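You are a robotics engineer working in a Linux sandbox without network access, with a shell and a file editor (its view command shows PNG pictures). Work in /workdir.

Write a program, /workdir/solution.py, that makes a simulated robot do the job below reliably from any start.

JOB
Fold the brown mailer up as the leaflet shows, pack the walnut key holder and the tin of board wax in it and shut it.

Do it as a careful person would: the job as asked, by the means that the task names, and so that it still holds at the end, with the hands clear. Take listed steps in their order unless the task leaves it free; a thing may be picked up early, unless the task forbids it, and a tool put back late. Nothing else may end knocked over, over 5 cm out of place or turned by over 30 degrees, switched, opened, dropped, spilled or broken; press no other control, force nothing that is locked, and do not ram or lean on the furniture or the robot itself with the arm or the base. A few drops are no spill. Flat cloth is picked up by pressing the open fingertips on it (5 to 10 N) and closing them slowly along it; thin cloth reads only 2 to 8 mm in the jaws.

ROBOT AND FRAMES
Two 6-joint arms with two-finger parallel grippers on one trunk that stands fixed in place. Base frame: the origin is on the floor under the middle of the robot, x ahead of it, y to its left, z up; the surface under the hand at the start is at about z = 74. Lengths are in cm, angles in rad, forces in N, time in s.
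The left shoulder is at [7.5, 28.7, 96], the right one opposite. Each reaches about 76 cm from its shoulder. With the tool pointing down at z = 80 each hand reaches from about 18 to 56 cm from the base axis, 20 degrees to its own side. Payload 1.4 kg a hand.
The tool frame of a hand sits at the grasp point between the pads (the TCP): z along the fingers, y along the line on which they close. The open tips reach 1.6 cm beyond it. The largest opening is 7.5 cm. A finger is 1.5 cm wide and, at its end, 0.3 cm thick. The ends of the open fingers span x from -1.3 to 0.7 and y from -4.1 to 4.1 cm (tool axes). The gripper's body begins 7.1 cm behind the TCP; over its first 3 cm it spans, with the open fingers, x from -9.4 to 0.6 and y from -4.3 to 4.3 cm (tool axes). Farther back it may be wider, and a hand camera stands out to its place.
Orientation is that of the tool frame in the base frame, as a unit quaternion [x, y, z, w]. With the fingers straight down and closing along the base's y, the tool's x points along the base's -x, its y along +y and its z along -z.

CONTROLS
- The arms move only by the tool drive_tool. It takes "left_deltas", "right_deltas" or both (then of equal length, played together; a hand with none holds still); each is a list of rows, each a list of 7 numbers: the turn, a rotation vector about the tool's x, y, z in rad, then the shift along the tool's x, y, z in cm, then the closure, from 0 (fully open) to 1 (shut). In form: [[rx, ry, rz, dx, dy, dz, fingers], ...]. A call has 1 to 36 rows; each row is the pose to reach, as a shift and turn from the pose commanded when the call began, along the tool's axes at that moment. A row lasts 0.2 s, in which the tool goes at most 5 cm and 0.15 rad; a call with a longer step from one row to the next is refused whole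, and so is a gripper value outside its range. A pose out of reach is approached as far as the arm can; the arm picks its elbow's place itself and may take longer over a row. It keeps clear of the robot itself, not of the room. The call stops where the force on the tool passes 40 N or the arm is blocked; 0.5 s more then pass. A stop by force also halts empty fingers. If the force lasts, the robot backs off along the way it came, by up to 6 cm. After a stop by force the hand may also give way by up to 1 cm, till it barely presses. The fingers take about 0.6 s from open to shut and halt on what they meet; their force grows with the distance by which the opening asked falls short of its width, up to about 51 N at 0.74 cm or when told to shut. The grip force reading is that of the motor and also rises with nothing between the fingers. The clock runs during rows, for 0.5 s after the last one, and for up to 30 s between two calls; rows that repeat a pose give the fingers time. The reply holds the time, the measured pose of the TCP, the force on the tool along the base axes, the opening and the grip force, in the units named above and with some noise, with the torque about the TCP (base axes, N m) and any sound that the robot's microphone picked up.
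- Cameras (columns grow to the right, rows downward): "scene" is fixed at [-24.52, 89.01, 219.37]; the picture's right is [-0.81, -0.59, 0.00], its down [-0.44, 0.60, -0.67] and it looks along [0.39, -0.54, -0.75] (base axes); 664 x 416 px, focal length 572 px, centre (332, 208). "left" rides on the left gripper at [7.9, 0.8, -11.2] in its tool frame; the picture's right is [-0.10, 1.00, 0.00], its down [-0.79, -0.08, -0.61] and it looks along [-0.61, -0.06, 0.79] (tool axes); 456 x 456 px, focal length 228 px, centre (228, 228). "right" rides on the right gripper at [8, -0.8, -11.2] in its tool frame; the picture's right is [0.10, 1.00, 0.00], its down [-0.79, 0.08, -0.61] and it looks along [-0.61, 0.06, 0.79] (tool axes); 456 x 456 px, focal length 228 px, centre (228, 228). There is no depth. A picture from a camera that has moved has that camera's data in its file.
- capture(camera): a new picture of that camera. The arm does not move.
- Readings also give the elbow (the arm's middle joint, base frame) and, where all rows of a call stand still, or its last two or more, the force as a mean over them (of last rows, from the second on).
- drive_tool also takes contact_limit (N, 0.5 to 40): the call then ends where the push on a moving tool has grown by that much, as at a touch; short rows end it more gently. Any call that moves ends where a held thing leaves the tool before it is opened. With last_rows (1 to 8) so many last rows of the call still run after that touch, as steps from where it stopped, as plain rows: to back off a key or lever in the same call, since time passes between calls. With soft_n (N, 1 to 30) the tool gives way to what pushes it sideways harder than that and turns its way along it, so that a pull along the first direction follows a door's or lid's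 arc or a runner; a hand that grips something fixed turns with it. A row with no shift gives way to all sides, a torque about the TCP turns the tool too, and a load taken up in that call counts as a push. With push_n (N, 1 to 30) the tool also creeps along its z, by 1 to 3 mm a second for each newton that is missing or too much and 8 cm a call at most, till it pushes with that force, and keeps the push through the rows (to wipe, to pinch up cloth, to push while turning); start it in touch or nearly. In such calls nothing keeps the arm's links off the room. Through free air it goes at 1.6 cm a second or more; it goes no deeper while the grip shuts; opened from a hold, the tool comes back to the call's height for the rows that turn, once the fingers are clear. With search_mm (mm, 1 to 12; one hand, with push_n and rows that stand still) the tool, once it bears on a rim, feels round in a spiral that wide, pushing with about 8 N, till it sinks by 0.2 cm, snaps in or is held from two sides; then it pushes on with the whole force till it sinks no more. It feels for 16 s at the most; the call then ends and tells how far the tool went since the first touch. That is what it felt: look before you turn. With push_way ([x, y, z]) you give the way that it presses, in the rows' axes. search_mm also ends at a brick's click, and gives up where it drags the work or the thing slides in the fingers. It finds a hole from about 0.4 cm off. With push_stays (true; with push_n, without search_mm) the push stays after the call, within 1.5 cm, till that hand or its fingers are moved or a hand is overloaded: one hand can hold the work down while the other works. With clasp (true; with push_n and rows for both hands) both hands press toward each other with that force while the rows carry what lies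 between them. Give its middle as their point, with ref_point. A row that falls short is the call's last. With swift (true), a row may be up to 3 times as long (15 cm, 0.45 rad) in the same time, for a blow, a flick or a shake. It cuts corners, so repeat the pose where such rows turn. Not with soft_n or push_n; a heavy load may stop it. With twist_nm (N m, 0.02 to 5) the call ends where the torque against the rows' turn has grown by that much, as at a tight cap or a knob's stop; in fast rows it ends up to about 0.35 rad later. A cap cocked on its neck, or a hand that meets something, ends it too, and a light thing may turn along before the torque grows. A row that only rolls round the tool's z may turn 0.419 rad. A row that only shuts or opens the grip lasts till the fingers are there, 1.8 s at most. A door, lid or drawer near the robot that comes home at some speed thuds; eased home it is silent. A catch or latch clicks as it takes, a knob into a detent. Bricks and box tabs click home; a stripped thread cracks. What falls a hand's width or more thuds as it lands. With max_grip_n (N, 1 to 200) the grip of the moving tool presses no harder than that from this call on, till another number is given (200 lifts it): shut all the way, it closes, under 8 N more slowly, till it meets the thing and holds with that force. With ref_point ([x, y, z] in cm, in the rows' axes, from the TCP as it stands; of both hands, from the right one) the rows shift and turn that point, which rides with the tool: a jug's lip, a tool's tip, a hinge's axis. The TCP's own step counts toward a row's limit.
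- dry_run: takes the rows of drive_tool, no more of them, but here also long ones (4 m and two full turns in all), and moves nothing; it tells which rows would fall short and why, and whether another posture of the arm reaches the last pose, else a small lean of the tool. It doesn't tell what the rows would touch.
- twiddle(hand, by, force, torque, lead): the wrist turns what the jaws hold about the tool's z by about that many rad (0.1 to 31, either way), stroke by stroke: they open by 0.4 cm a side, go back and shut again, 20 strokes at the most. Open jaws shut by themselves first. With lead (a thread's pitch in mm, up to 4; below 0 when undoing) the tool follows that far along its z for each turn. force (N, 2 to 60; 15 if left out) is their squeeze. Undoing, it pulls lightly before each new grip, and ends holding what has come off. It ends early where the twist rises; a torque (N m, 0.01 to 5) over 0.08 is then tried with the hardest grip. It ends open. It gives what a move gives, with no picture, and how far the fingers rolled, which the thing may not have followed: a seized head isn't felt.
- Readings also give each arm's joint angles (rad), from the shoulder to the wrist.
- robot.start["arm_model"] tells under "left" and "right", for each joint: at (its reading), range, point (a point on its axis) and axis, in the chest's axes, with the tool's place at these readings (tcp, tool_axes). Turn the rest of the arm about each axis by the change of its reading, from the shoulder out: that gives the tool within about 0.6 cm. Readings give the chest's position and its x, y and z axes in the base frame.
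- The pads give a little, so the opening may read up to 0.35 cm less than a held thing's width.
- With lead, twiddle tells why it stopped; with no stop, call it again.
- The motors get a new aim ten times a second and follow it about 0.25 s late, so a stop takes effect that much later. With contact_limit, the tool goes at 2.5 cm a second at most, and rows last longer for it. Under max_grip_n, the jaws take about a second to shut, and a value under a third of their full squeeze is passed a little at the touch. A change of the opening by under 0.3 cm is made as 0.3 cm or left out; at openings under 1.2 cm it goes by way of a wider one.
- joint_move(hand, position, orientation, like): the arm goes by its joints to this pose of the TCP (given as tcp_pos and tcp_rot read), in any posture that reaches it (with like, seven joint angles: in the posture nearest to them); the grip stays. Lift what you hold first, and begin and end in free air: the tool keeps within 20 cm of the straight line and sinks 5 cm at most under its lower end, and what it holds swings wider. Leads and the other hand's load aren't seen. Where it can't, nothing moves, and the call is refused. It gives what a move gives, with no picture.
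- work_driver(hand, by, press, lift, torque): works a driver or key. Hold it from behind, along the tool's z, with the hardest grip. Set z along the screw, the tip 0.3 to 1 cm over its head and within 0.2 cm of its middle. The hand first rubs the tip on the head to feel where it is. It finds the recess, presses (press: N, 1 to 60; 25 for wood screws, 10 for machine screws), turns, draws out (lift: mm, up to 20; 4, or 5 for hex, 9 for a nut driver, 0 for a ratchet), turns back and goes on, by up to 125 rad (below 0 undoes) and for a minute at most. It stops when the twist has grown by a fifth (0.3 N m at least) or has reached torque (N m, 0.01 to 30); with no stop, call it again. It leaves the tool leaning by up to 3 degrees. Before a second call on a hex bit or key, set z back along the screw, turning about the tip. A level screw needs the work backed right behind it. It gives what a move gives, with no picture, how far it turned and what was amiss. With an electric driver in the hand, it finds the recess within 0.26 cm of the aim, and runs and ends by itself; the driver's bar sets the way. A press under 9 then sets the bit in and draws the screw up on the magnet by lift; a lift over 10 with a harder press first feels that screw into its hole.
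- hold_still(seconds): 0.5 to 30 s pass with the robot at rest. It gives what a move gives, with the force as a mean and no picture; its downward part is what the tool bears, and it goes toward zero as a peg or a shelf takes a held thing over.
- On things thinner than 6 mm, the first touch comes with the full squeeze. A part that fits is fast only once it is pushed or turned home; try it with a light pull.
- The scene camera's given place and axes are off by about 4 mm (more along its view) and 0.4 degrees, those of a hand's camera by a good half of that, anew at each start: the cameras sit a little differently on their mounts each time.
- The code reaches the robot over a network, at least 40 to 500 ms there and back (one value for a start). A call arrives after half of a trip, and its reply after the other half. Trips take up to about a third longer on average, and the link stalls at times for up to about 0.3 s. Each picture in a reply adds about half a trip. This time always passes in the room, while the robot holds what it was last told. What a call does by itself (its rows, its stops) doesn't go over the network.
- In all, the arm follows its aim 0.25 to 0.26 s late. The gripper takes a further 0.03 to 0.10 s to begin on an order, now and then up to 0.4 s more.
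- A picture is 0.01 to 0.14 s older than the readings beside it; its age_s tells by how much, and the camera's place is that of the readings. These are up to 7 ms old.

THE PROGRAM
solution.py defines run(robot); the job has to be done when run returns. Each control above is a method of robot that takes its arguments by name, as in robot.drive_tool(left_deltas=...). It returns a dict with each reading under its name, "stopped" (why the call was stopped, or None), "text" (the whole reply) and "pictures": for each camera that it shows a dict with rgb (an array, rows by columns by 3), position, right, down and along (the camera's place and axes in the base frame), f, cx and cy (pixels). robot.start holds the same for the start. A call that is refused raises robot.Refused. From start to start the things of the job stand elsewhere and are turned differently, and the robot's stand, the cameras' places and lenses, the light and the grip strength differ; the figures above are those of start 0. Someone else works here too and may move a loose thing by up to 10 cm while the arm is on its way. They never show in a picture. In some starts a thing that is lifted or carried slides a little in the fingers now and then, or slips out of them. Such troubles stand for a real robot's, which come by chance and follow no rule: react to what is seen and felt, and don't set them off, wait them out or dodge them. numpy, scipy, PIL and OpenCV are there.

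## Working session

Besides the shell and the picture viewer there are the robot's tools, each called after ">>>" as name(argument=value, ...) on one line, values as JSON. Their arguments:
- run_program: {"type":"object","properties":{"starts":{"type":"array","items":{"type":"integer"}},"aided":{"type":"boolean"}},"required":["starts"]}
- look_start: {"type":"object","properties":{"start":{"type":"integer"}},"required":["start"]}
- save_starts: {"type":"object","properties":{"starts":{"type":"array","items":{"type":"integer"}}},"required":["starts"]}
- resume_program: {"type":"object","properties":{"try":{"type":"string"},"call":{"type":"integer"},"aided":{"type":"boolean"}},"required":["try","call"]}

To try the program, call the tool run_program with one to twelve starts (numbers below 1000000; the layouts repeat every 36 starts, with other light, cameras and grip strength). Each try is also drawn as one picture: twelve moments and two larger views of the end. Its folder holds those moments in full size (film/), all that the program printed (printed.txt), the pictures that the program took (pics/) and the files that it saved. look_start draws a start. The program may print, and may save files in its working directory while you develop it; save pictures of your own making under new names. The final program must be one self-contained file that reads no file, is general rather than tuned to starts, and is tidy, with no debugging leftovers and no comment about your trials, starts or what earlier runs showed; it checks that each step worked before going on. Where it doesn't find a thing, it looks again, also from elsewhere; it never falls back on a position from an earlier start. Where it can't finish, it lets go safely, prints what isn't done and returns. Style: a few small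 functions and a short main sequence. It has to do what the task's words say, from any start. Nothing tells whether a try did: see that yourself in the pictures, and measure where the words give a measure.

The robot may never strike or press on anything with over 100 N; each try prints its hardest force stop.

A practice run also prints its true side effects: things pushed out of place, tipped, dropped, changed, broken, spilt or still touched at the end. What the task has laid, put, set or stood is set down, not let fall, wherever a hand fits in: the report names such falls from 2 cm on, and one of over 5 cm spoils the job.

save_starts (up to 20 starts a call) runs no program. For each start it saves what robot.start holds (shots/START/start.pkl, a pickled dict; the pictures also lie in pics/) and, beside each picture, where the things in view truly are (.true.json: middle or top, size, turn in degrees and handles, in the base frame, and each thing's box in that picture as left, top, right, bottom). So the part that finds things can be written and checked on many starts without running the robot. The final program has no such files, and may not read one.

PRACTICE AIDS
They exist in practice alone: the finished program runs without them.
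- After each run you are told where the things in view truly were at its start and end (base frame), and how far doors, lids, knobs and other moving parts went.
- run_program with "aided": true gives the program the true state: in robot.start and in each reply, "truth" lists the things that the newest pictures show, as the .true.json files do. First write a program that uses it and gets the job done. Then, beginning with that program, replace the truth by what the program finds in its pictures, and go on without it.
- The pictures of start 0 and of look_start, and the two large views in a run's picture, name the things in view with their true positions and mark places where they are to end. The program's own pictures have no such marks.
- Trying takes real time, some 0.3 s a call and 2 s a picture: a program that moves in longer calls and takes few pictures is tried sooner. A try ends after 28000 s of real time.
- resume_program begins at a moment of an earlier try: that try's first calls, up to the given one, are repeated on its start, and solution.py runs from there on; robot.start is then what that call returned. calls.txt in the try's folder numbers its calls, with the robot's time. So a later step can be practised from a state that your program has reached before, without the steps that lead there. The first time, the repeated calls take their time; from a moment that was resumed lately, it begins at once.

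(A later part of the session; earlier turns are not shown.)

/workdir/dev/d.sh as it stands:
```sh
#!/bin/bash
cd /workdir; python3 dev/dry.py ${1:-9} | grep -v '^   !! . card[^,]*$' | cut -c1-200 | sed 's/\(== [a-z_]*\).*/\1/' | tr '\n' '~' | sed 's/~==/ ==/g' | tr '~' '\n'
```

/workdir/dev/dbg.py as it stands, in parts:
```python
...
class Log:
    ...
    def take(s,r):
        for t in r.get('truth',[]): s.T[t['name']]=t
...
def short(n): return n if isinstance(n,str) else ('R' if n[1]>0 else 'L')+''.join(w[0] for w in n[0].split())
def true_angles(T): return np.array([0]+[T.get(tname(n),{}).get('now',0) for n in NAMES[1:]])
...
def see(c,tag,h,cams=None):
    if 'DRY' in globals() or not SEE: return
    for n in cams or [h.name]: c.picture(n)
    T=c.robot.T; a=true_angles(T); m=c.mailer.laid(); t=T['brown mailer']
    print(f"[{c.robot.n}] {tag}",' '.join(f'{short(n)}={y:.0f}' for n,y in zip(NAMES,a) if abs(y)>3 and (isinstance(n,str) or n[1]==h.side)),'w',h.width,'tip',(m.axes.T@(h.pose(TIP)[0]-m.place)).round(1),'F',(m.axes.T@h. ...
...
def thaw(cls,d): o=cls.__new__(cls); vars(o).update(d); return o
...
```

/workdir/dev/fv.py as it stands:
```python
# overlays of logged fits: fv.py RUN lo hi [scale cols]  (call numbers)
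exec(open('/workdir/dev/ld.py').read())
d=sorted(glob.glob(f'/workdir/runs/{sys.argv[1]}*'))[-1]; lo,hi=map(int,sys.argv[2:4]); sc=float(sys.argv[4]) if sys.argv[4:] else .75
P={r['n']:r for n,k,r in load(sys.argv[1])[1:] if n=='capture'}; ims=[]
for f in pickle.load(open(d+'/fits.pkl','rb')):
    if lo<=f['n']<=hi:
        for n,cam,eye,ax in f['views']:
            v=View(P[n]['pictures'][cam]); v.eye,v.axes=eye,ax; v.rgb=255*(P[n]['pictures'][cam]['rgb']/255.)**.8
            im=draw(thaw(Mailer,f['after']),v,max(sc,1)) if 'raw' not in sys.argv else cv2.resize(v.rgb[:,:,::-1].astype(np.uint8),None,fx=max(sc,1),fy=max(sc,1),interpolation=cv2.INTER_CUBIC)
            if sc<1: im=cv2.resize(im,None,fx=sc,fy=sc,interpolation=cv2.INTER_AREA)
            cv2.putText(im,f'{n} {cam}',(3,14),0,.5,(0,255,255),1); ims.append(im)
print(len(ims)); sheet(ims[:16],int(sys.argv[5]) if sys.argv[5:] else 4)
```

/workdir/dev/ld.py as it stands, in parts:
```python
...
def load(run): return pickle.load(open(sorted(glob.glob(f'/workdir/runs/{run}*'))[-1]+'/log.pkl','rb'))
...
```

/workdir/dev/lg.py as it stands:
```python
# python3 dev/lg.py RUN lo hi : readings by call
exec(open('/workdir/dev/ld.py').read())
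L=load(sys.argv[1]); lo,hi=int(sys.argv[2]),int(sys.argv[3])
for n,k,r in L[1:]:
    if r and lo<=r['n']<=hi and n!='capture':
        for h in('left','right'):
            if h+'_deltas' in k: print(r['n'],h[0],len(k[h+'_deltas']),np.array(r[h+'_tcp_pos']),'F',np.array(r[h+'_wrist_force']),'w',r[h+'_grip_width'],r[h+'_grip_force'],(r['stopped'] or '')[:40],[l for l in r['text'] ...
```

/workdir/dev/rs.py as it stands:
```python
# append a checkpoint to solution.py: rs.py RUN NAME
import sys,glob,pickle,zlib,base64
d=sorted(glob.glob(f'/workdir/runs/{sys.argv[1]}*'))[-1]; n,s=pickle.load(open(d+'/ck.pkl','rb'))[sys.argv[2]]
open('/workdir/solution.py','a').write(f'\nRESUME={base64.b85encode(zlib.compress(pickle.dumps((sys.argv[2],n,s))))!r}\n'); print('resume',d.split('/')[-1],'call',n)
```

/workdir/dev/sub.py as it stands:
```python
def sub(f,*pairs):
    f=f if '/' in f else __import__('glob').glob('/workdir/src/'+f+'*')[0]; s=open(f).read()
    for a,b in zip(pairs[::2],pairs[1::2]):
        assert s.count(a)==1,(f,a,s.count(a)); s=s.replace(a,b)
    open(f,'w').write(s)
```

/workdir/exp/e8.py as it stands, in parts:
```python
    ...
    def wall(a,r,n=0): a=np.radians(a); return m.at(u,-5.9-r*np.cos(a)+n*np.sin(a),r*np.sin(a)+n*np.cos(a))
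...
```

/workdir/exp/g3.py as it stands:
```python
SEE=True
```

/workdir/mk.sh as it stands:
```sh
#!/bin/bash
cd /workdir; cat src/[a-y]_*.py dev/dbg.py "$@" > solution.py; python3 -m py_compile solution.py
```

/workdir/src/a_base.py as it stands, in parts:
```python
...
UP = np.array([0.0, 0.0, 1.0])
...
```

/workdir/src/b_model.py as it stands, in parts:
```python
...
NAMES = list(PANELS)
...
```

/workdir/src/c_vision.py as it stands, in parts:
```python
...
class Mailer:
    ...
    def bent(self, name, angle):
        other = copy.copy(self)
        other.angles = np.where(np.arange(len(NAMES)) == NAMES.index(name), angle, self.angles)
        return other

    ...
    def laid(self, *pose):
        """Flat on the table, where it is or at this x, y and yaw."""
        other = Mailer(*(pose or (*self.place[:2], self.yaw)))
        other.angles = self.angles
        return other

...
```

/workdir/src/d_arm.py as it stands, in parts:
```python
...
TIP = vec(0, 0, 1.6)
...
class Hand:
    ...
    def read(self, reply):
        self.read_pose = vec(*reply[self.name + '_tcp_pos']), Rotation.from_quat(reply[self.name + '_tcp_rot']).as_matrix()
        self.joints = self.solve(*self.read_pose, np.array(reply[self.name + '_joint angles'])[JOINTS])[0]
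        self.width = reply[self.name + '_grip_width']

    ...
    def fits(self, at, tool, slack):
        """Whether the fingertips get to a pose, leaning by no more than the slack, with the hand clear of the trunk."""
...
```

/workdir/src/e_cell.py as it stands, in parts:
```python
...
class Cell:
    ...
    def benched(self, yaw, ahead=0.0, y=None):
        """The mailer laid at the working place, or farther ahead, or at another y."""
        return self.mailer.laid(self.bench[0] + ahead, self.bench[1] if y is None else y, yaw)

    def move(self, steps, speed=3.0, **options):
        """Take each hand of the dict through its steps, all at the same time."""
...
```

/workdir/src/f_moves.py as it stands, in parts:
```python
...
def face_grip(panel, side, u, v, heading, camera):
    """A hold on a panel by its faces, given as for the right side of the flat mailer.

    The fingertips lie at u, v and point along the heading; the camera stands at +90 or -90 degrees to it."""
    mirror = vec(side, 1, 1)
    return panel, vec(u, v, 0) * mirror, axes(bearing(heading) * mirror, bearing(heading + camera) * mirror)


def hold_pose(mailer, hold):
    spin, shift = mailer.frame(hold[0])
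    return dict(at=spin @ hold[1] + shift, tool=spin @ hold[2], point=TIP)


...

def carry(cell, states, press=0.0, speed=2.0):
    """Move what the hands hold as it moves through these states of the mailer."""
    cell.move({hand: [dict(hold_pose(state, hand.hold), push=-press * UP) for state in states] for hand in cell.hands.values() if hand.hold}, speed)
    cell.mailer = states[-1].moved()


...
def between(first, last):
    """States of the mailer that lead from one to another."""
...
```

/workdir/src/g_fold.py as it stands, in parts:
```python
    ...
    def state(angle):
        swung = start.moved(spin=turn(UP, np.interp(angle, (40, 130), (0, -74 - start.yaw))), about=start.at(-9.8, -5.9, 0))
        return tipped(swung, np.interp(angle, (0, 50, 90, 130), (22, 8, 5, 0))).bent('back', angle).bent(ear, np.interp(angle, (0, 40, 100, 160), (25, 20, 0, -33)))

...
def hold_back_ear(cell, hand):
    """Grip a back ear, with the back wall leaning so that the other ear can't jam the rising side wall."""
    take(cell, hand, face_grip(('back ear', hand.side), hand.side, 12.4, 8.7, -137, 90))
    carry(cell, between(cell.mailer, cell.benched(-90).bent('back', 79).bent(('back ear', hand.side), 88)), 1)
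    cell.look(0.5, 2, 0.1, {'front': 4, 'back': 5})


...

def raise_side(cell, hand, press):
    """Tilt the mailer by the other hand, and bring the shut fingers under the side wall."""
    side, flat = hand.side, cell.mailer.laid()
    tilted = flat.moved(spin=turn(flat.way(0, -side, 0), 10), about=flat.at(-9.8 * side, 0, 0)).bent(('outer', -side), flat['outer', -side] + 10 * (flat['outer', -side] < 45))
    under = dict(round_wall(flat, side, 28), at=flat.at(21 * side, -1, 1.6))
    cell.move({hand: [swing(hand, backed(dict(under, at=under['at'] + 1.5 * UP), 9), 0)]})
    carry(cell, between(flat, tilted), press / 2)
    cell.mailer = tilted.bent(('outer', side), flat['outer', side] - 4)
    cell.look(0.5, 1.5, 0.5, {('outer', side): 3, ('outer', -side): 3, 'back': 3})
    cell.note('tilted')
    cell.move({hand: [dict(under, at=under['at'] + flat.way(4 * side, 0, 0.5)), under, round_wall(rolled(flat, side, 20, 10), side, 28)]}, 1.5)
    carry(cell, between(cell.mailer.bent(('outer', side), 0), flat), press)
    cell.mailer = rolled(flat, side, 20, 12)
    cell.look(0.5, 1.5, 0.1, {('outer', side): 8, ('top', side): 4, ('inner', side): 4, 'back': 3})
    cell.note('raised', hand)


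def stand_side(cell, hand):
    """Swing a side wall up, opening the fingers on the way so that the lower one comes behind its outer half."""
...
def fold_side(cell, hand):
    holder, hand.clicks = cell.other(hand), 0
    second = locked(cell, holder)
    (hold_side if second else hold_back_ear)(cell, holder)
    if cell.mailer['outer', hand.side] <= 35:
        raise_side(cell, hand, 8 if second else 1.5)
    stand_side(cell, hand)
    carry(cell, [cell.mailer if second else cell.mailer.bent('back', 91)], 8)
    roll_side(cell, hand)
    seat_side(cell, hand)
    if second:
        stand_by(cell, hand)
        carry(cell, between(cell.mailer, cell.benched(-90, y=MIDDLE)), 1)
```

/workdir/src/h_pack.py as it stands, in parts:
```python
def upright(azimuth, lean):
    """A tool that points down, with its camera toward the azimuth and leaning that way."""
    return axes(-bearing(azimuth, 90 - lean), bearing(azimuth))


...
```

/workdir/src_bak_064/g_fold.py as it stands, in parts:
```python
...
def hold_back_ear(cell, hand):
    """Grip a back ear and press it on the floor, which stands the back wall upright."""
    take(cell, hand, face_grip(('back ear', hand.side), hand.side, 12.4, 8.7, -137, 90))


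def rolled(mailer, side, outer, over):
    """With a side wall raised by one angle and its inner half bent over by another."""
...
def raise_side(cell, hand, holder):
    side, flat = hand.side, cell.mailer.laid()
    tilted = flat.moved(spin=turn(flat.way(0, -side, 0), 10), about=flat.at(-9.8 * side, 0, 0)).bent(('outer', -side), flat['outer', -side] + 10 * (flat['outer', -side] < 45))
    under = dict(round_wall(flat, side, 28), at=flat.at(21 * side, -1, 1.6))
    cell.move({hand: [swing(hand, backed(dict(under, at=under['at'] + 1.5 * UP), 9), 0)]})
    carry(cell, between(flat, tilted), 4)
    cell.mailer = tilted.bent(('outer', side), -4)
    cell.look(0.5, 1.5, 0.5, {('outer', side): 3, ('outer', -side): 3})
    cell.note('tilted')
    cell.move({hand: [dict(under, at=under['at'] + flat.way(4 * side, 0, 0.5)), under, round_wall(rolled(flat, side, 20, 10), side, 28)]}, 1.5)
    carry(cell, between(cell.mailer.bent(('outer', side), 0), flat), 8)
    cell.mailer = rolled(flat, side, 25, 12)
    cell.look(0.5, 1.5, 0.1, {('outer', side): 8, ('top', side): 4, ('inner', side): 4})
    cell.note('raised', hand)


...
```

>>> resume_program(try="069_start4", call=207, aided=true)

```text
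start 4: the program ran to its end; ended at 621 s after 103 calls; force stops 0; side effects: none; picture: runs/071_start4/film.png
truly, at the start (base frame, cm): brown mailer middle [39.7, 12.4, 74.1], turned -84.0 degrees; walnut key holder middle [53.1, 37.9, 74.9], turned -33.0 degrees; brown mailer inside top [40.1, 12.4, 74.3], turned -84.0 degrees; tin of board wax middle [27.1, -22.9, 74.9], turned -139.0 degrees; brown mailer right front ear middle [32.2, -0.6, 74.1], turned to -0.0 degrees (shut 90.0, open 0.0); brown mailer right wall top middle [41.5, -4.0, 74.1], turned to 0.0 degrees (shut 90.0, open 0.0); brown mailer right outer wall middle [41.1, -0.5, 74.1], turned to -0.0 degrees (shut 90.0, open 0.0); brown mailer right inner wall middle [41.9, -7.4, 74.1], turned to 0.0 degrees (shut 90.0, open 0.0); brown mailer front wall middle [30.7, 11.4, 74.1], turned to 0.0 degrees (shut 90.0, open 0.0); brown mailer right back ear middle [49.9, 1.3, 74.1], turned to 0.0 degrees (shut 90.0, open 0.0); brown mailer left inner wall middle [37.4, 32.2, 74.1], turned to 0.0 degrees (shut 90.0, open 0.0); brown mailer left front ear middle [29.5, 23.4, 74.1], turned to -0.0 degrees (shut 90.0, open 0.0); brown mailer back wall middle [48.7, 13.4, 74.1], turned to -0.0 degrees (shut 90.0, open 0.0); brown mailer left wall top middle [37.8, 28.8, 74.1], turned to 0.0 degrees (shut 90.0, open 0.0); brown mailer left outer wall middle [38.2, 25.3, 74.1], turned to -0.0 degrees (shut 90.0, open 0.0); brown mailer right lid wing middle [58.8, 3.4, 74.1], turned to 0.0 degrees (shut 90.0, open 0.0)
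truly, at the end (base frame, cm): brown mailer middle [51.2, 9.6, 74.1], turned -139.0 degrees; walnut key holder middle [35.0, 48.3, 74.9], turned 1.0 degrees; brown mailer inside top [51.4, 9.3, 74.3], turned -139.0 degrees; tin of board wax middle [27.1, -22.9, 74.9], turned -139.0 degrees; brown mailer right lid wing middle [48.0, -3.5, 86.1], turned to -1.5 degrees (shut 90.0, open 0.0); brown mailer tuck flap middle [57.2, 2.8, 94.5], turned to 0.0 degrees (shut 90.0, open 0.0); brown mailer lid middle [56.3, 3.8, 86.1], turned to -1.6 degrees (shut 90.0, open 0.0); brown mailer right back ear middle [46.2, 0.3, 77.5], turned to 82.5 degrees (shut 90.0, open 0.0); brown mailer right front ear middle [41.8, 5.6, 77.1], turned to 85.2 degrees (shut 90.0, open 0.0); brown mailer right wall top middle [38.8, -1.3, 74.2], turned to 0.0 degrees (shut 90.0, open 0.0); brown mailer front wall middle [47.4, 14.0, 77.3], turned to 91.7 degrees (shut 90.0, open 0.0); brown mailer right inner wall middle [36.2, -3.5, 74.2], turned to -0.0 degrees (shut 90.0, open 0.0); brown mailer right outer wall middle [41.4, 1.0, 74.2], turned to 0.1 degrees (shut 90.0, open 0.0); brown mailer left front ear middle [56.4, 18.4, 77.1], turned to 85.9 degrees (shut 90.0, open 0.0); brown mailer back wall middle [55.4, 4.8, 77.3], turned to 82.2 degrees (shut 90.0, open 0.0); brown mailer left lid wing middle [64.6, 11.0, 86.1], turned to -1.3 degrees (shut 90.0, open 0.0)
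truly, parts that move: brown mailer right front ear turns from 90 (shut) to 0 (open) degrees: -0 at the start, -0 to 85.7 on the way, 85.2 at the end; brown mailer right wall top turns from 90 (shut) to 0 (open) degrees: 0 at the start, 0 to 0 on the way, 0 at the end; brown mailer right outer wall turns from 90 (shut) to 0 (open) degrees: -0 at the start, -0 to 7.1 on the way, 0.1 at the end; brown mailer right inner wall turns from 90 (shut) to 0 (open) degrees: 0 at the start, 0 to 0 on the way, -0 at the end; brown mailer front wall turns from 90 (shut) to 0 (open) degrees: 0 at the start, 0 to 92.3 on the way, 91.7 at the end; brown mailer right back ear turns from 90 (shut) to 0 (open) degrees: 0 at the start, 0 to 88.5 on the way, 82.5 at the end; brown mailer left inner wall turns from 90 (shut) to 0 (open) degrees: 0 at the start, 0 to 0.1 on the way, 0.1 at the end; brown mailer left front ear turns from 90 (shut) to 0 (open) degrees: -0 at the start, -0 to 90.4 on the way, 85.9 at the end
4] -102 t7 q[399  12] front=88/86 back=77/77 Rfe=83/86 Rbe=87/78 Lfe=86/86 Lbe=80/79
[227] raised: [44.8 10.   0.4] -111 t1 true [45.2 10.1  0.4] -111 t1 q[431  33] front=86/86 back=79/79 Rfe=86/86 Rbe=88/70 Lfe=88/86 Lbe=80/79 | tip [-15.6 -10.7   4.1] F [ 0. -0.  1.] w 0.0
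[230] stood front=86 back=79 Lfe=86 Lbe=79 w 7.3 tip [-10.1  -1.2   6.9] F [0. 0. 1.] [45.2, 10.1, 74.4] -111.0
[233] shut front=85 back=92 Lfe=89 Lbe=79 w 0.22 tip [-9.3 -1.2  1.4] F [-0. -1.  1.] [45.2, 9.9, 74.2] -111.0
[235] pressed front=92 back=91 Lfe=90 Lbe=79 w 0.32 tip [-9.1 -1.7  0.3] F [ -1.  -2. -11.] [44.9, 10.0, 74.1] -110.0
[239] rolled: [44.7  9.9  0.2] -110 t0 true [45.  10.   0.2] -110 t0 q[184  43] front=86/92 back=91/91 Rfe=86/85 Rbe=87/88 Lfe=88/86 Lbe=80/79 Lt=90/0 Li=94/0 | tip [-9.5 -5.   8.5] F [ 0. -1.  2.] w 4.03
[239] TROUBLE the side wall has sprung back ['fold_side:1288', 'roll_side:1262']
[246] == fold_side_l: [44.8  9.8 -0. ] -110 t0 true [45.1 10.1  0.1] -110 t0 q[527 183] front=92/92 back=85/91 Rfe=85/85 Rbe=83/82 Lfe=87/86 Lbe=79/79 Lo=20/0 Lt=90/0 Li=97/0
[263] tilted: [50.8 10.2  0.9] -143 t5 true [51.2 10.4  0.2] -143 t0 q[268 219] front=91/92 back=76/73 Rfe=86/85 Rbe=89/54 Ro=7/0 Lfe=88/86 Lbe=82/79 Lo=15/0 Lt=89/0 Li=96/0
[268] raised: [51.6 11.1  0.5] -139 t2 true [51.9 11.1  0.6] -139 t2 q[445  26] front=91/92 back=78/78 Rfe=86/85 Rbe=86/62 Lfe=88/86 Lbe=81/79 Lo=-2/2 Lt=5/0 Li=5/0 | tip [-11.6 -14.7   4.4] F [ 0.  1. -0.] w 0.0
[268] TROUBLE the left hand does not reach [56.2 27.8 79.1] [-0.25  1.45  0.51  1.32  0.51 -0.59] ['fold_side:1286', 'stand_side:1241', 'move:633', 'plan:567']
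[274] == fold_side_l: [51.7 10.8  0.1] -141 t0 true [52.1 11.2  0.1] -141 t0 q[416  47] front=91/92 back=75/75 Rfe=85/85 Rbe=85/82 Lfe=87/86 Lbe=79/79 Li=-4/0
[285] TROUBLE the left hand does not reach [68.6 32.5 81.1] ['fold_side:1285', 'raise_side:1221', 'swing:847']
[290] == fold_side_l: [50.6  9.7  0.2] -138 t0 true [51.  10.1  0.1] -138 t0 q[445  27] front=92/92 back=82/82 Rfe=86/85 Rbe=85/82 Lfe=87/86 Lbe=79/79 Li=-4/0
[302] TROUBLE the left hand does not reach [68.6 32.1 81.1] ['fold_side:1285', 'raise_side:1221', 'swing:847']
[307] == fold_side_l: [50.8  9.2  0.2] -139 t0 true [51.2  9.6  0.1] -139 t0 q[486   6] front=91/92 back=83/82 Rfe=85/85 Rbe=87/82 Lfe=87/86 Lbe=79/79
[307] TROUBLE fold side fails ['work:1593']
[310] end: [50.8  9.2  0.2] -139 t0 true [51.2  9.6  0.1] -139 t0 q[486   6] front=91/92 back=83/82 Rfe=85/85 Rbe=87/82 Lfe=87/86 Lbe=79/79
```

```bash
cd /workdir && head -2 runs/071_start4/printed.txt | cut -c1-200; cat > dev/ft.py <<'E'
# logged fits: ft.py RUN lo hi
exec(open('/workdir/dev/ld.py').read())
d=sorted(glob.glob(f'/workdir/runs/{sys.argv[1]}*'))[-1]; lo,hi=map(int,sys.argv[2:4]); F={f['n']:f for f in pickle.load(open(d+'/fits.pkl','rb')) if lo<=f['n']<=hi}
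for n,f in F.items():
    m=thaw(Mailer,f['after']); t=f['T']['brown mailer']; ta=true_angles(f['T'])
    print(n,(m.place-[0,0,74]).round(1),round(m.yaw),'true',(np.array(t['centre'])-[0,0,74]).round(1),t['yaw'],t['tilt'],' '.join(f'{short(n)}={x:.0f}/{y:.0f}' for n,x,y in zip(NAMES,m.angles,ta) if abs(x-y)>4 or abs(y)>15))
E
python3 dev/ft.py 071 207 227; python3 dev/ft.py 070 207 227; python3 dev/lg.py 071 208 221
```

```text
[222] tilted: [42.4  8.6  1.3] -101 t8 true [42.9  9.3  1.4] -102 t7 q[399  12] front=88/86 back=77/77 Rfe=83/86 Rbe=87/78 Lfe=86/86 Lbe=80/79
[227] raised: [44.8 10.   0.4] -111 t1 true [45.2 10.1  0.4] -111 t1 q[431  33] front=86/86 back=79/79 Rfe=86/86 Rbe=88/70 Lfe=88/86 Lbe=80/79 | tip [-15.6 -10.7   4.1] F [ 0. -0.  1.] w 0.0
210 [40.4  8.4  0.2] -90 true [40.8  8.5  0.1] -90.0 0 front=87/86 back=67/66 Rfe=85/86 Rbe=83/82 Lfe=86/86 Lbe=80/79
214 [40.4  8.3  0.2] -90 true [40.8  8.5  0.2] -90.0 0 front=87/86 back=67/66 Rfe=85/86 Rbe=82/82 Lfe=86/86 Lbe=80/79
217 [40.7  8.5  0.1] -93 true [41.2  8.7  0.2] -92.0 0 front=86/86 back=78/79 Rfe=85/86 Rbe=88/85 Lfe=86/86 Lbe=80/79
221 [40.6  8.3  1.5] -93 true [42.9  9.3  1.4] -102.0 7 front=86/86 back=78/77 Rfe=85/86 Rbe=88/78 Lfe=86/86 Lbe=80/79
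222 [42.4  8.6  1.3] -101 true [42.9  9.3  1.4] -102.0 7 front=88/86 back=77/77 Rfe=83/86 Rbe=87/78 Lfe=86/86 Lbe=80/79
226 [40.7  8.8  0.2] -93 true [45.2 10.1  0.4] -111.0 1 front=87/86 back=79/79 Rfe=85/86 Rbe=88/70 Lfe=86/86 Lbe=80/79 Lo=36/1 Lt=6/0 Li=6/0
227 [44.8 10.   0.4] -111 true [45.2 10.1  0.4] -111.0 1 front=86/86 back=79/79 Rfe=86/86 Rbe=88/70 Lfe=88/86 Lbe=80/79
210 [40.4  8.4  0.2] -90 true [40.8  8.5  0.1] -90.0 0 front=87/86 back=67/66 Rfe=85/86 Rbe=83/82 Lfe=86/86 Lbe=80/79
215 [40.4  8.8  0.2] -91 true [40.8  9.   0.2] -91.0 0 front=87/86 back=67/66 Rfe=85/86 Rbe=81/81 Lfe=86/86 Lbe=80/79
219 [40.4  8.9  0.2] -91 true [40.9  9.   0.2] -91.0 0 front=87/86 back=91/91 Rfe=85/86 Rbe=88/87 Lfe=86/86 Lbe=80/79
223 [40.5  8.6  1.7] -91 true [40.9  8.9  1.7] -91.0 9 front=87/86 back=91/92 Rfe=85/86 Rbe=88/87 Lfe=86/86 Lbe=80/79
227 [40.4  8.8  0.3] -91 true [40.9  9.   0.3] -91.0 1 front=87/86 back=91/91 Rfe=85/86 Rbe=88/88 Lfe=86/86 Lbe=80/79
208 r 15 [42.77 -1.42 84.31] F [ 0.1 -0.4 -0.4] w 3.5 0.0  []
211 r 6 [44.63 -1.12 79.65] F [-1.7 -2.   1. ] w 3.5 0.0  []
212 r 6 [44.66 -1.12 79.65] F [-1.9 -1.5  0. ] w 0.21 54.9  []
215 r 6 [43.35 -0.68 79.17] F [2.3 2.3 0.7] w 0.21 55.8  []
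218 l 18 [36.55 38.56 81.63] F [-1.3 -1.   1.3] w 0.0 39.4  []
219 r 6 [43.57 -1.51 79.07] F [ 1.5  2.9 -0.6] w 0.21 55.1  []
```

```bash
cd /workdir && python3 - <<'E'
exec(open('dev/sub.py').read())
sub('f_','''def carry(cell, states, press=0.0, speed=2.0):
    """Move what the hands hold as it moves through these states of the mailer."""
    cell.move({hand: [dict(hold_pose(state, hand.hold), push=-press * UP) for state in states] for hand in cell.hands.values() if hand.hold}, speed)
''','''def carry(cell, states, press=0.0, spot=None):
    """Move what the hands hold as it moves through these states, pressing down at the fingers or at a spot of the floor."""

    def step(hand, state):
        pose = hold_pose(state, hand.hold)
        at = state.at(*spot, 0) if spot else pose['at']
        return dict(pose, at=at, point=TIP + (at - pose['at']) @ pose['tool'], push=-press * UP)

    cell.move({hand: [step(hand, state) for state in states] for hand in cell.hands.values() if hand.hold}, 2.0)
''')
sub('g_','''    """Grip a back ear, with the back wall leaning so that the other ear can't jam the rising side wall."""
    take(cell, hand, face_grip(('back ear', hand.side), hand.side, 12.4, 8.7, -137, 90))
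    carry(cell, between(cell.mailer, cell.benched(-90).bent('back', 79).bent(('back ear', hand.side), 88)), 1)
''','''    """Grip a back ear and press it on the floor, which stands the back wall upright."""
    take(cell, hand, face_grip(('back ear', hand.side), hand.side, 12.4, 8.7, -137, 90))
    carry(cell, between(cell.mailer, cell.mailer.laid().bent('back', 90).bent(('back ear', hand.side), 88)), 3)
    carry(cell, [cell.mailer.bent('back', 92)], 8)
''','def raise_side(cell, hand, press):','def raise_side(cell, hand):','tilted), press / 2)','tilted), 4)','0), flat), press)','0), flat), 8)',
'''        raise_side(cell, hand, 8 if second else 1.5)
    stand_side(cell, hand)
''','''        raise_side(cell, hand)
    if not second:  # with the back wall upright, its ear would jam the rising side wall
        carry(cell, between(cell.mailer, cell.mailer.bent('back', 80)), 5, (0, 5.9))
        cell.see('leaned', hand, ('left', 'right'))
    stand_side(cell, hand)
''')
E
grep -n 'carry(.*, [0-9.]*, [0-9.]*)$' src/*.py; ./mk.sh exp/g3.py; dev/d.sh 4 | tail -3; python3 dev/rs.py 069_start4 turn_ears_in_r
```

```text
   !! l table 0.5 , l card 0.7 fing:Li fold_side:1292 raise_side:1233 == fold_side_l == fold_side_r == pack_l == pack_r == fold_wing_r == fold_wing_l == fold_tuck_l == shut_lid_l
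DONE
dry time 599 s, 164 pictures
resume 069_start4 call 207
```

>>> resume_program(try="069_start4", call=207, aided=true)

```text
start 4: the program ran to its end; ended at 844 s after 223 calls; force stops 0; side effects: none; picture: runs/072_start4/film.png
truly, at the start (base frame, cm): brown mailer middle [39.7, 12.4, 74.1], turned -84.0 degrees; walnut key holder middle [53.1, 37.9, 74.9], turned -33.0 degrees; brown mailer inside top [40.1, 12.4, 74.3], turned -84.0 degrees; tin of board wax middle [27.1, -22.9, 74.9], turned -139.0 degrees; brown mailer right front ear middle [32.2, -0.6, 74.1], turned to -0.0 degrees (shut 90.0, open 0.0); brown mailer right wall top middle [41.5, -4.0, 74.1], turned to 0.0 degrees (shut 90.0, open 0.0); brown mailer right outer wall middle [41.1, -0.5, 74.1], turned to -0.0 degrees (shut 90.0, open 0.0); brown mailer right inner wall middle [41.9, -7.4, 74.1], turned to 0.0 degrees (shut 90.0, open 0.0); brown mailer front wall middle [30.7, 11.4, 74.1], turned to 0.0 degrees (shut 90.0, open 0.0); brown mailer right back ear middle [49.9, 1.3, 74.1], turned to 0.0 degrees (shut 90.0, open 0.0); brown mailer left inner wall middle [37.4, 32.2, 74.1], turned to 0.0 degrees (shut 90.0, open 0.0); brown mailer left front ear middle [29.5, 23.4, 74.1], turned to -0.0 degrees (shut 90.0, open 0.0); brown mailer back wall middle [48.7, 13.4, 74.1], turned to -0.0 degrees (shut 90.0, open 0.0); brown mailer left wall top middle [37.8, 28.8, 74.1], turned to 0.0 degrees (shut 90.0, open 0.0); brown mailer left outer wall middle [38.2, 25.3, 74.1], turned to -0.0 degrees (shut 90.0, open 0.0); brown mailer right lid wing middle [58.8, 3.4, 74.1], turned to 0.0 degrees (shut 90.0, open 0.0)
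truly, at the end (base frame, cm): brown mailer middle [39.9, 2.2, 74.1], turned -110.0 degrees; walnut key holder middle [42.9, 1.4, 75.2], turned -112.0 degrees; brown mailer inside top [40.3, 2.0, 74.3], turned -110.0 degrees; tin of board wax middle [37.9, 3.1, 75.2], turned 140.0 degrees; brown mailer right lid wing middle [40.9, -6.9, 86.4], turned to 103.4 degrees (shut 90.0, open 0.0); brown mailer tuck flap middle [46.4, -0.2, 94.7], turned to 1.0 degrees (shut 90.0, open 0.0); brown mailer right wall top middle [36.6, -6.8, 80.5], turned to 81.8 degrees (shut 90.0, open 0.0); brown mailer left lid wing middle [48.8, 10.5, 86.3], turned to 20.4 degrees (shut 90.0, open 0.0); brown mailer left wall top middle [43.2, 11.1, 80.5], turned to 76.8 degrees (shut 90.0, open 0.0); brown mailer right outer wall middle [36.5, -7.1, 77.3], turned to 89.6 degrees (shut 90.0, open 0.0); brown mailer right inner wall middle [36.8, -6.4, 77.4], turned to 97.5 degrees (shut 90.0, open 0.0); brown mailer lid middle [45.8, 0.0, 86.2], turned to -5.2 degrees (shut 90.0, open 0.0); brown mailer left front ear middle [40.1, 12.2, 77.2], turned to 89.5 degrees (shut 90.0, open 0.0); brown mailer left outer wall middle [43.3, 11.4, 77.3], turned to 89.7 degrees (shut 90.0, open 0.0); brown mailer left inner wall middle [43.1, 10.7, 77.5], turned to 102.4 degrees (shut 90.0, open 0.0); brown mailer front wall middle [34.4, 4.2, 77.3], turned to 89.5 degrees (shut 90.0, open 0.0)
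truly, parts that move: brown mailer right front ear turns from 90 (shut) to 0 (open) degrees: -0 at the start, -0 to 90 on the way, 89.5 at the end; brown mailer right wall top turns from 90 (shut) to 0 (open) degrees: 0 at the start, 0 to 81.8 on the way, 81.8 at the end; brown mailer right outer wall turns from 90 (shut) to 0 (open) degrees: -0 at the start, -0 to 90.4 on the way, 89.6 at the end; brown mailer right inner wall turns from 90 (shut) to 0 (open) degrees: 0 at the start, 0 to 108.7 on the way, 97.5 at the end; brown mailer front wall turns from 90 (shut) to 0 (open) degrees: 0 at the start, 0 to 89.5 on the way, 89.5 at the end; brown mailer right back ear turns from 90 (shut) to 0 (open) degrees: 0 at the start, 0 to 95.8 on the way, 89.5 at the end; brown mailer left inner wall turns from 90 (shut) to 0 (open) degrees: 0 at the start, 0 to 109.5 on the way, 102.4 at the end; brown mailer left front ear turns from 90 (shut) to 0 (open) degrees: -0 at the start, -0 to 90 on the way, 89.5 at the end
7/90 Rbe=87/90 Ro=89/90 Rt=88/82 Ri=101/98 Rw=77/97 Lfe=87/90 Lbe=81/90 Lo=92/90 Lt=89/77 Li=95/102 Lw=-2/20 | tip [-4.6  6.1 15.5] F [ 0. -1. -5.] w 0.21
[373] 90 front=90 back=91 lid=-3 Rfe=90 Rbe=90 Ro=90 Rt=82 Ri=98 Rw=97 w 5.91 tip [ 7.1  4.3 13.3] F [-1. -0. -1.] [41.0, 2.0, 74.1] -109.0
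[375] shut front=90 back=91 lid=-4 Rfe=90 Rbe=90 Ro=90 Rt=82 Ri=98 Rw=172 w 0.67 tip [ 5.6  5.2 12.8] F [-5.  2. -4.] [40.5, 2.2, 74.1] -109.0
[381] == fold_wing_r: [40.1  2.1  0.2] -110 t1 true [40.5  2.2  0.1] -109 t0 q[382  96] front=88/90 back=87/91 lid=0/-5 Rfe=87/90 Rbe=87/90 Ro=89/90 Rt=87/82 Ri=101/98 Rw=81/103 Lfe=87/90 Lbe=81/90 Lo=92/90 Lt=89/77 Li=95/102 Lw=-2/20
[393] clamped: [40.3  2.   0.2] -111 t1 true [40.5  2.2  0.1] -109 t0 q[263  46] front=88/90 back=87/91 lid=1/-4 Rfe=87/90 Rbe=87/90 Ro=89/90 Rt=87/82 Ri=102/98 Rw=82/103 Lfe=87/90 Lbe=81/90 Lo=92/90 Lt=89/77 Li=96/102 Lw=-2/20 | tip [-4.6  6.4 15.5] F [ 1.  1. -7.] w 0.21
[396] 90 front=90 back=91 lid=-4 Rfe=90 Rbe=90 Ro=90 Rt=82 Ri=98 Rw=103 w 5.84 tip [ 7.1  4.4 13.5] F [-1. -0. -1.] [40.5, 2.2, 74.1] -109.0
[398] shut front=90 back=91 lid=-4 Rfe=90 Rbe=90 Ro=90 Rt=82 Ri=98 Rw=172 w 0.71 tip [ 5.5  5.4 13. ] F [-5.  2. -5.] [40.3, 2.2, 74.1] -110.0
[404] == fold_wing_r: [39.9  2.1  0.1] -110 t0 true [40.3  2.2  0.1] -110 t0 q[367 127] front=88/90 back=87/91 Rfe=87/90 Rbe=87/90 Ro=89/90 Rt=87/82 Ri=102/98 Rw=81/103 Lfe=87/90 Lbe=81/90 Lo=92/90 Lt=89/77 Li=96/102 Lw=-2/20
[416] clamped: [39.9  2.   0.2] -111 t1 true [40.2  2.1  0.1] -109 t0 q[268  45] front=88/90 back=87/91 lid=1/-4 Rfe=87/90 Rbe=87/90 Ro=89/90 Rt=86/82 Ri=102/98 Rw=83/103 Lfe=87/90 Lbe=81/90 Lo=92/90 Lt=89/77 Li=96/102 Lw=-2/20 | tip [-4.7  6.4 15.4] F [-0.  0. -5.] w 0.21
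[419] 90 front=90 back=91 lid=-4 Rfe=90 Rbe=90 Ro=90 Rt=82 Ri=98 Rw=103 w 5.89 tip [ 7.1  4.6 13.5] F [-1. -0. -1.] [40.2, 2.2, 74.1] -109.0
[421] shut front=90 back=91 lid=-4 Rfe=90 Rbe=90 Ro=90 Rt=82 Ri=98 Rw=172 w 0.72 tip [ 5.4  5.4 13.1] F [-5.  2. -5.] [39.9, 2.2, 74.1] -111.0
[427] == fold_wing_r: [39.5  2.1  0.1] -110 t1 true [39.9  2.2  0.1] -110 t0 q[364 127] front=88/90 back=87/91 Rfe=87/90 Rbe=87/90 Ro=89/90 Rt=86/82 Ri=102/98 Rw=81/103 Lfe=87/90 Lbe=81/90 Lo=91/90 Lt=89/77 Li=96/102 Lw=-2/20
[427] TROUBLE fold wing fails ['work:1603']
[430] end: [39.5  2.1  0.1] -110 t1 true [39.9  2.2  0.1] -110 t0 q[364 127] front=88/90 back=87/91 Rfe=87/90 Rbe=87/90 Ro=89/90 Rt=86/82 Ri=102/98 Rw=81/103 Lfe=87/90 Lbe=81/90 Lo=91/90 Lt=89/77 Li=96/102 Lw=-2/20
```

```bash
cd /workdir && head -22 runs/072_start4/printed.txt | sed -E 's/ [RL][fb]e=[0-9]+\/[0-9]+//g' | cut -c1-200; python3 dev/fv.py 072_start4 381 381 1.3 2
```

```text
[223] tilted: [40.5  8.4  1.6] -91 t9 true [41.   8.7  1.6] -91 t8 q[148  12] front=87/86 back=92/92
[227] raised: [40.5  8.6  0.3] -91 t1 true [41.   8.8  0.2] -91 t1 q[109   6] front=87/86 back=92/91 | tip [-20.5  -1.2   3.5] F [ 2.  1. -0.] w 0.0
[230] leaned front=86 back=84 Lfe=86 Lbe=79 Lo=13 Lt=9 Li=8 w 0.0 tip [-20.4  -1.2   3.9] F [ 2.  1. -0.] [40.9, 8.6, 74.6] -90.0
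[233] stood front=86 back=80 Lfe=89 Lbe=89 Lo=87 Lt=6 Li=6 w 7.28 tip [-10.4  -1.2   7.2] F [ 3.  2. -2.] [39.8, 7.8, 74.2] -84.0
[236] shut front=86 back=91 Lfe=90 Lbe=90 Lo=90 Lt=71 Li=110 w 0.87 tip [-9.2 -0.   2.1] F [-0. -2.  1.] [41.4, 8.5, 74.2] -92.0
   SOUND 237 heard: click, click
[238] pressed front=88 back=91 Lfe=90 Lbe=90 Lo=90 Lt=80 Li=100 w 0.98 tip [-9.  -0.5  1.5] F [ -1.  -2. -12.] [41.2, 8.5, 74.1] -91.0
[242] rolled: [40.7  8.3  0.2] -92 t0 true [41.2  8.5  0.1] -91 t0 q[182  27] front=87/88 back=91/91 Lo=86/90 Lt=91/81 Li=90/99 Lw=-2/20 | tip [-9.7 -5.3  9.3] F [-0.  0.  1.] w 3.97
[249] == fold_side_l: [40.9  8.2  0.1] -92 t0 true [41.3  8.5  0.1] -91 t0 q[414  73] front=87/88 back=89/91 Lo=93/90 Lt=90/81 Li=96/99 Lw=-2/20
[264] tilted: [39.9  8.   1.6] -90 t9 true [40.2  8.2  1.6] -90 t9 q[138  21] front=87/88 back=89/91 lid=-2/-6 Lo=90/90 Lt=90/76 Li=96/104 Lw=-2/20
[269] raised: [39.9  8.   0.2] -90 t1 true [40.2  8.2  0.1] -89 t0 q[361  58] front=88/88 back=88/91 Ro=15/16 Lo=92/90 Lt=89/76 Li=95/104 Lw=-2/20 | tip [20.6 -0.8  3.6] F [-2.  1. -2.] w 0.0
[272] stood front=88 back=90 lid=-6 Rfe=90 Rbe=90 Ro=90 Rt=10 Ri=8 w 7.28 tip [10.6 -0.8  7. ] F [-4.  1. -2.] [40.2, 8.2, 74.1] -89.0
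[275] shut front=87 back=88 lid=-6 Rfe=90 Rbe=90 Ro=90 Rt=72 Ri=109 w 0.85 tip [ 9.5 -1.3  1.6] F [-1.  2. -3.] [40.2, 8.2, 74.2] -89.0
   SOUND 276 heard: click, click
[277] pressed front=88 back=88 lid=-6 Rfe=90 Rbe=90 Ro=90 Rt=81 Ri=99 w 0.95 tip [ 9.4 -1.6  0.4] F [  2.  -1. -10.] [40.2, 8.2, 74.1] -89.0
[281] rolled: [39.9  7.9  0.2] -90 t1 true [40.2  8.1  0.1] -89 t0 q[202  50] front=88/88 back=88/88 Ro=86/90 Rt=90/82 Ri=90/98 Lo=92/90 Lt=90/76 Li=95/104 Lw=-1/20 | tip [10.  -5.4  8.4] F [ 0. -1.  
[289] == fold_side_r: [40.1  6.1  0.1] -89 t0 true [40.4  6.2  0.1] -89 t0 q[403  90] front=88/89 back=87/88 Ro=89/90 Rt=90/82 Ri=98/98 Lo=92/90 Lt=91/77 Li=94/103 Lw=-2/20
   seen key holder [35.1 48. ] 180 [([35.0, 48.3, 74.9], 1.0)]
[310] == pack_l: [40.2  6.1  0.1] -89 t0 true [40.6  6.2  0.1] -89 t0 q[419  85] front=88/89 back=87/89 Ro=89/90 Rt=89/82 Ri=99/98 Lo=92/90 Lt=91/77 Li=93/103 Lw=-1/20
   seen tin [ 26.6 -23. ] 90 [([27.1, -22.9, 74.9], -139.0)]
[335] == pack_r: [40.2  6.   0.2] -89 t0 true [40.6  6.2  0.1] -89 t0 q[419  86] front=88/89 back=87/89 Ro=89/90 Rt=89/82 Ri=99/98 Lo=92/90 Lt=90/77 Li=94/103 Lw=-1/20
[347] clamped: [41.1  2.1  0.1] -109 t1 true [41.6  2.3  0.1] -108 t0 q[257  74] front=88/89 back=87/91 lid=3/-3 Ro=89/90 Rt=88/82 Ri=100/98 Lo=92/90 Lt=90/77 Li=95/102 Lw=-2/20 | tip [-4.3  6.1 15.8]
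4
```

View /workdir/view/a.png

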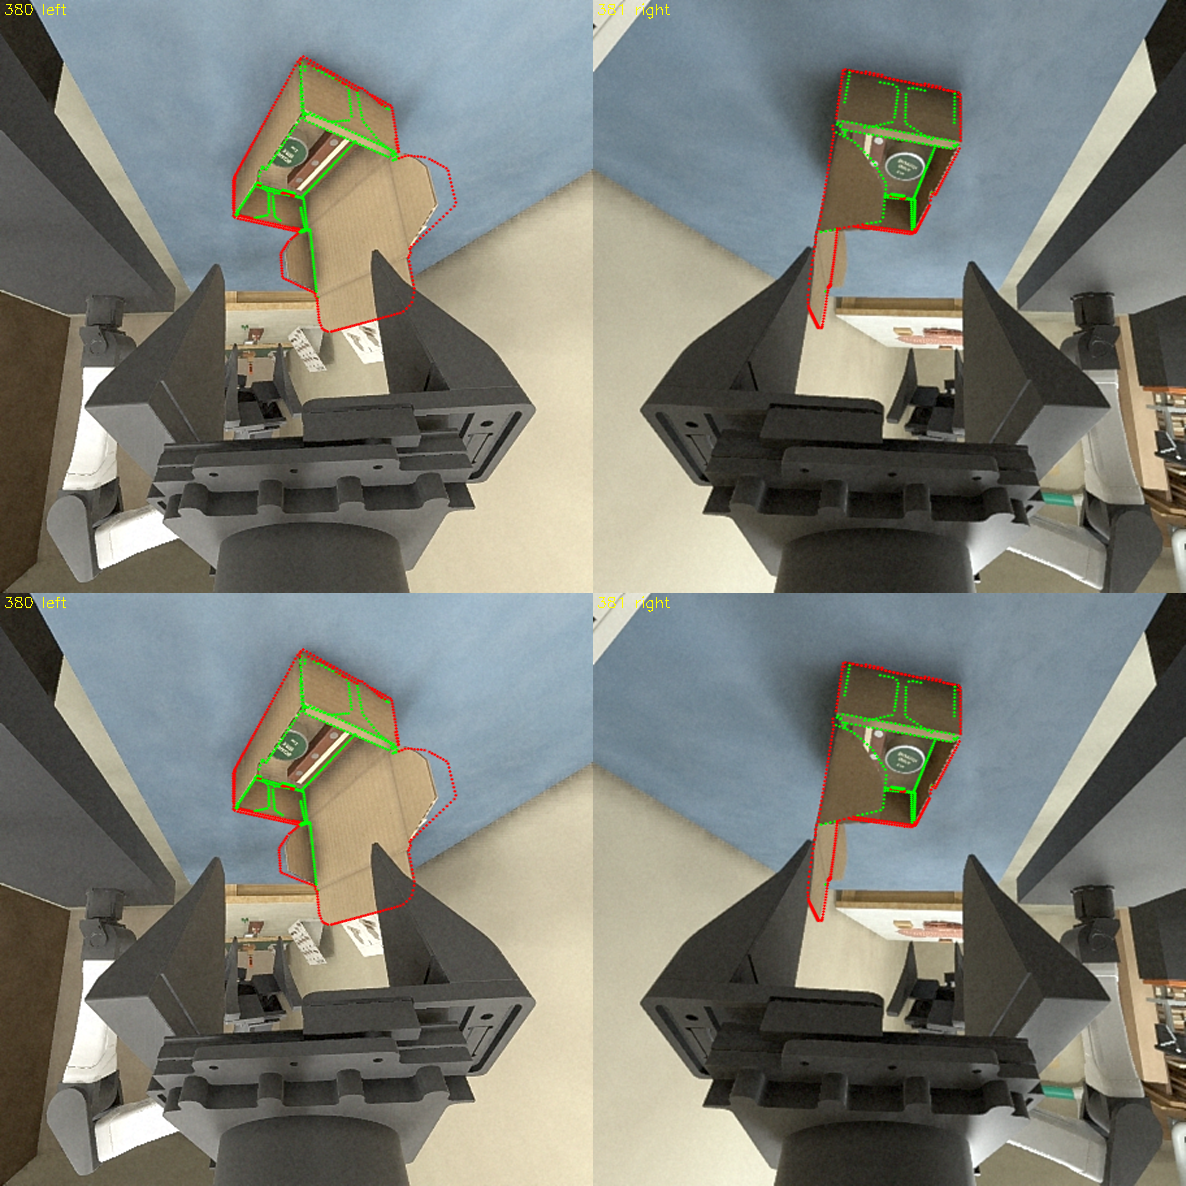

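```bash
cd /workdir && cat dev/rep.py; ls -la runs/072_start4 | head; du -sh runs; df -h . | tail -1
```

```text
# replay a logged run through the present solution.py (open loop): re.py RUN [until_call]
import sys,glob,pickle,time,os
G={}; exec(compile(open('/workdir/solution.py').read().split('\nRESUME=b')[0],'solution.py','exec'),G)
L=[x for x in pickle.load(open(sorted(glob.glob(f'/workdir/runs/{sys.argv[1]}*'))[-1]+'/log.pkl','rb')) if x[0]!='note']; N=int(sys.argv[2]) if len(sys.argv)>2 else 1e9
class End(Exception): pass
class R:
    Refused=type('R',(Exception,),{}); start=L[0][2]; i=0
    def __getattr__(s,n):
        def f(**k):
            s.i+=1
            if s.i>=len(L) or s.i>N or L[s.i][0]!=n or L[s.i][1].get('camera')!=k.get('camera'): raise End(s.i)
            return L[s.i][2]
        return f
G['Log'].save=lambda s:0; _C=G['Cell'].__init__
def init(c,r): G['CELL']=c; _C(c,r)
G['Cell'].__init__=init; t=time.process_time()
try: G['run'](R())
except End as e: print('end of log at',e,'cpu %.1f'%(time.process_time()-t))
total 63860
drwxr-xr-x  4 agent agent     4096 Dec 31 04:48 .
drwxr-xr-x 75 agent agent     4096 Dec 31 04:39 ..
-rw-r--r--  1 agent agent     9156 Jan  1  1970 calls.txt
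-rw-r--r--  1 agent agent   340051 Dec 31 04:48 ck.pkl
drwxr-xr-x  2 agent agent     4096 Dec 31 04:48 film
-rw-r--r--  1 agent agent  1399065 Jan  1  1970 film.png
-rw-r--r--  1 agent agent   170020 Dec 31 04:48 fits.pkl
-rw-r--r--  1 agent agent 63295722 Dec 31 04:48 log.pkl
drwxr-xr-x  2 agent agent    12288 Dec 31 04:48 pics
2.1G	runs
/dev/vda        252G  3.7G   78G   5% /
```

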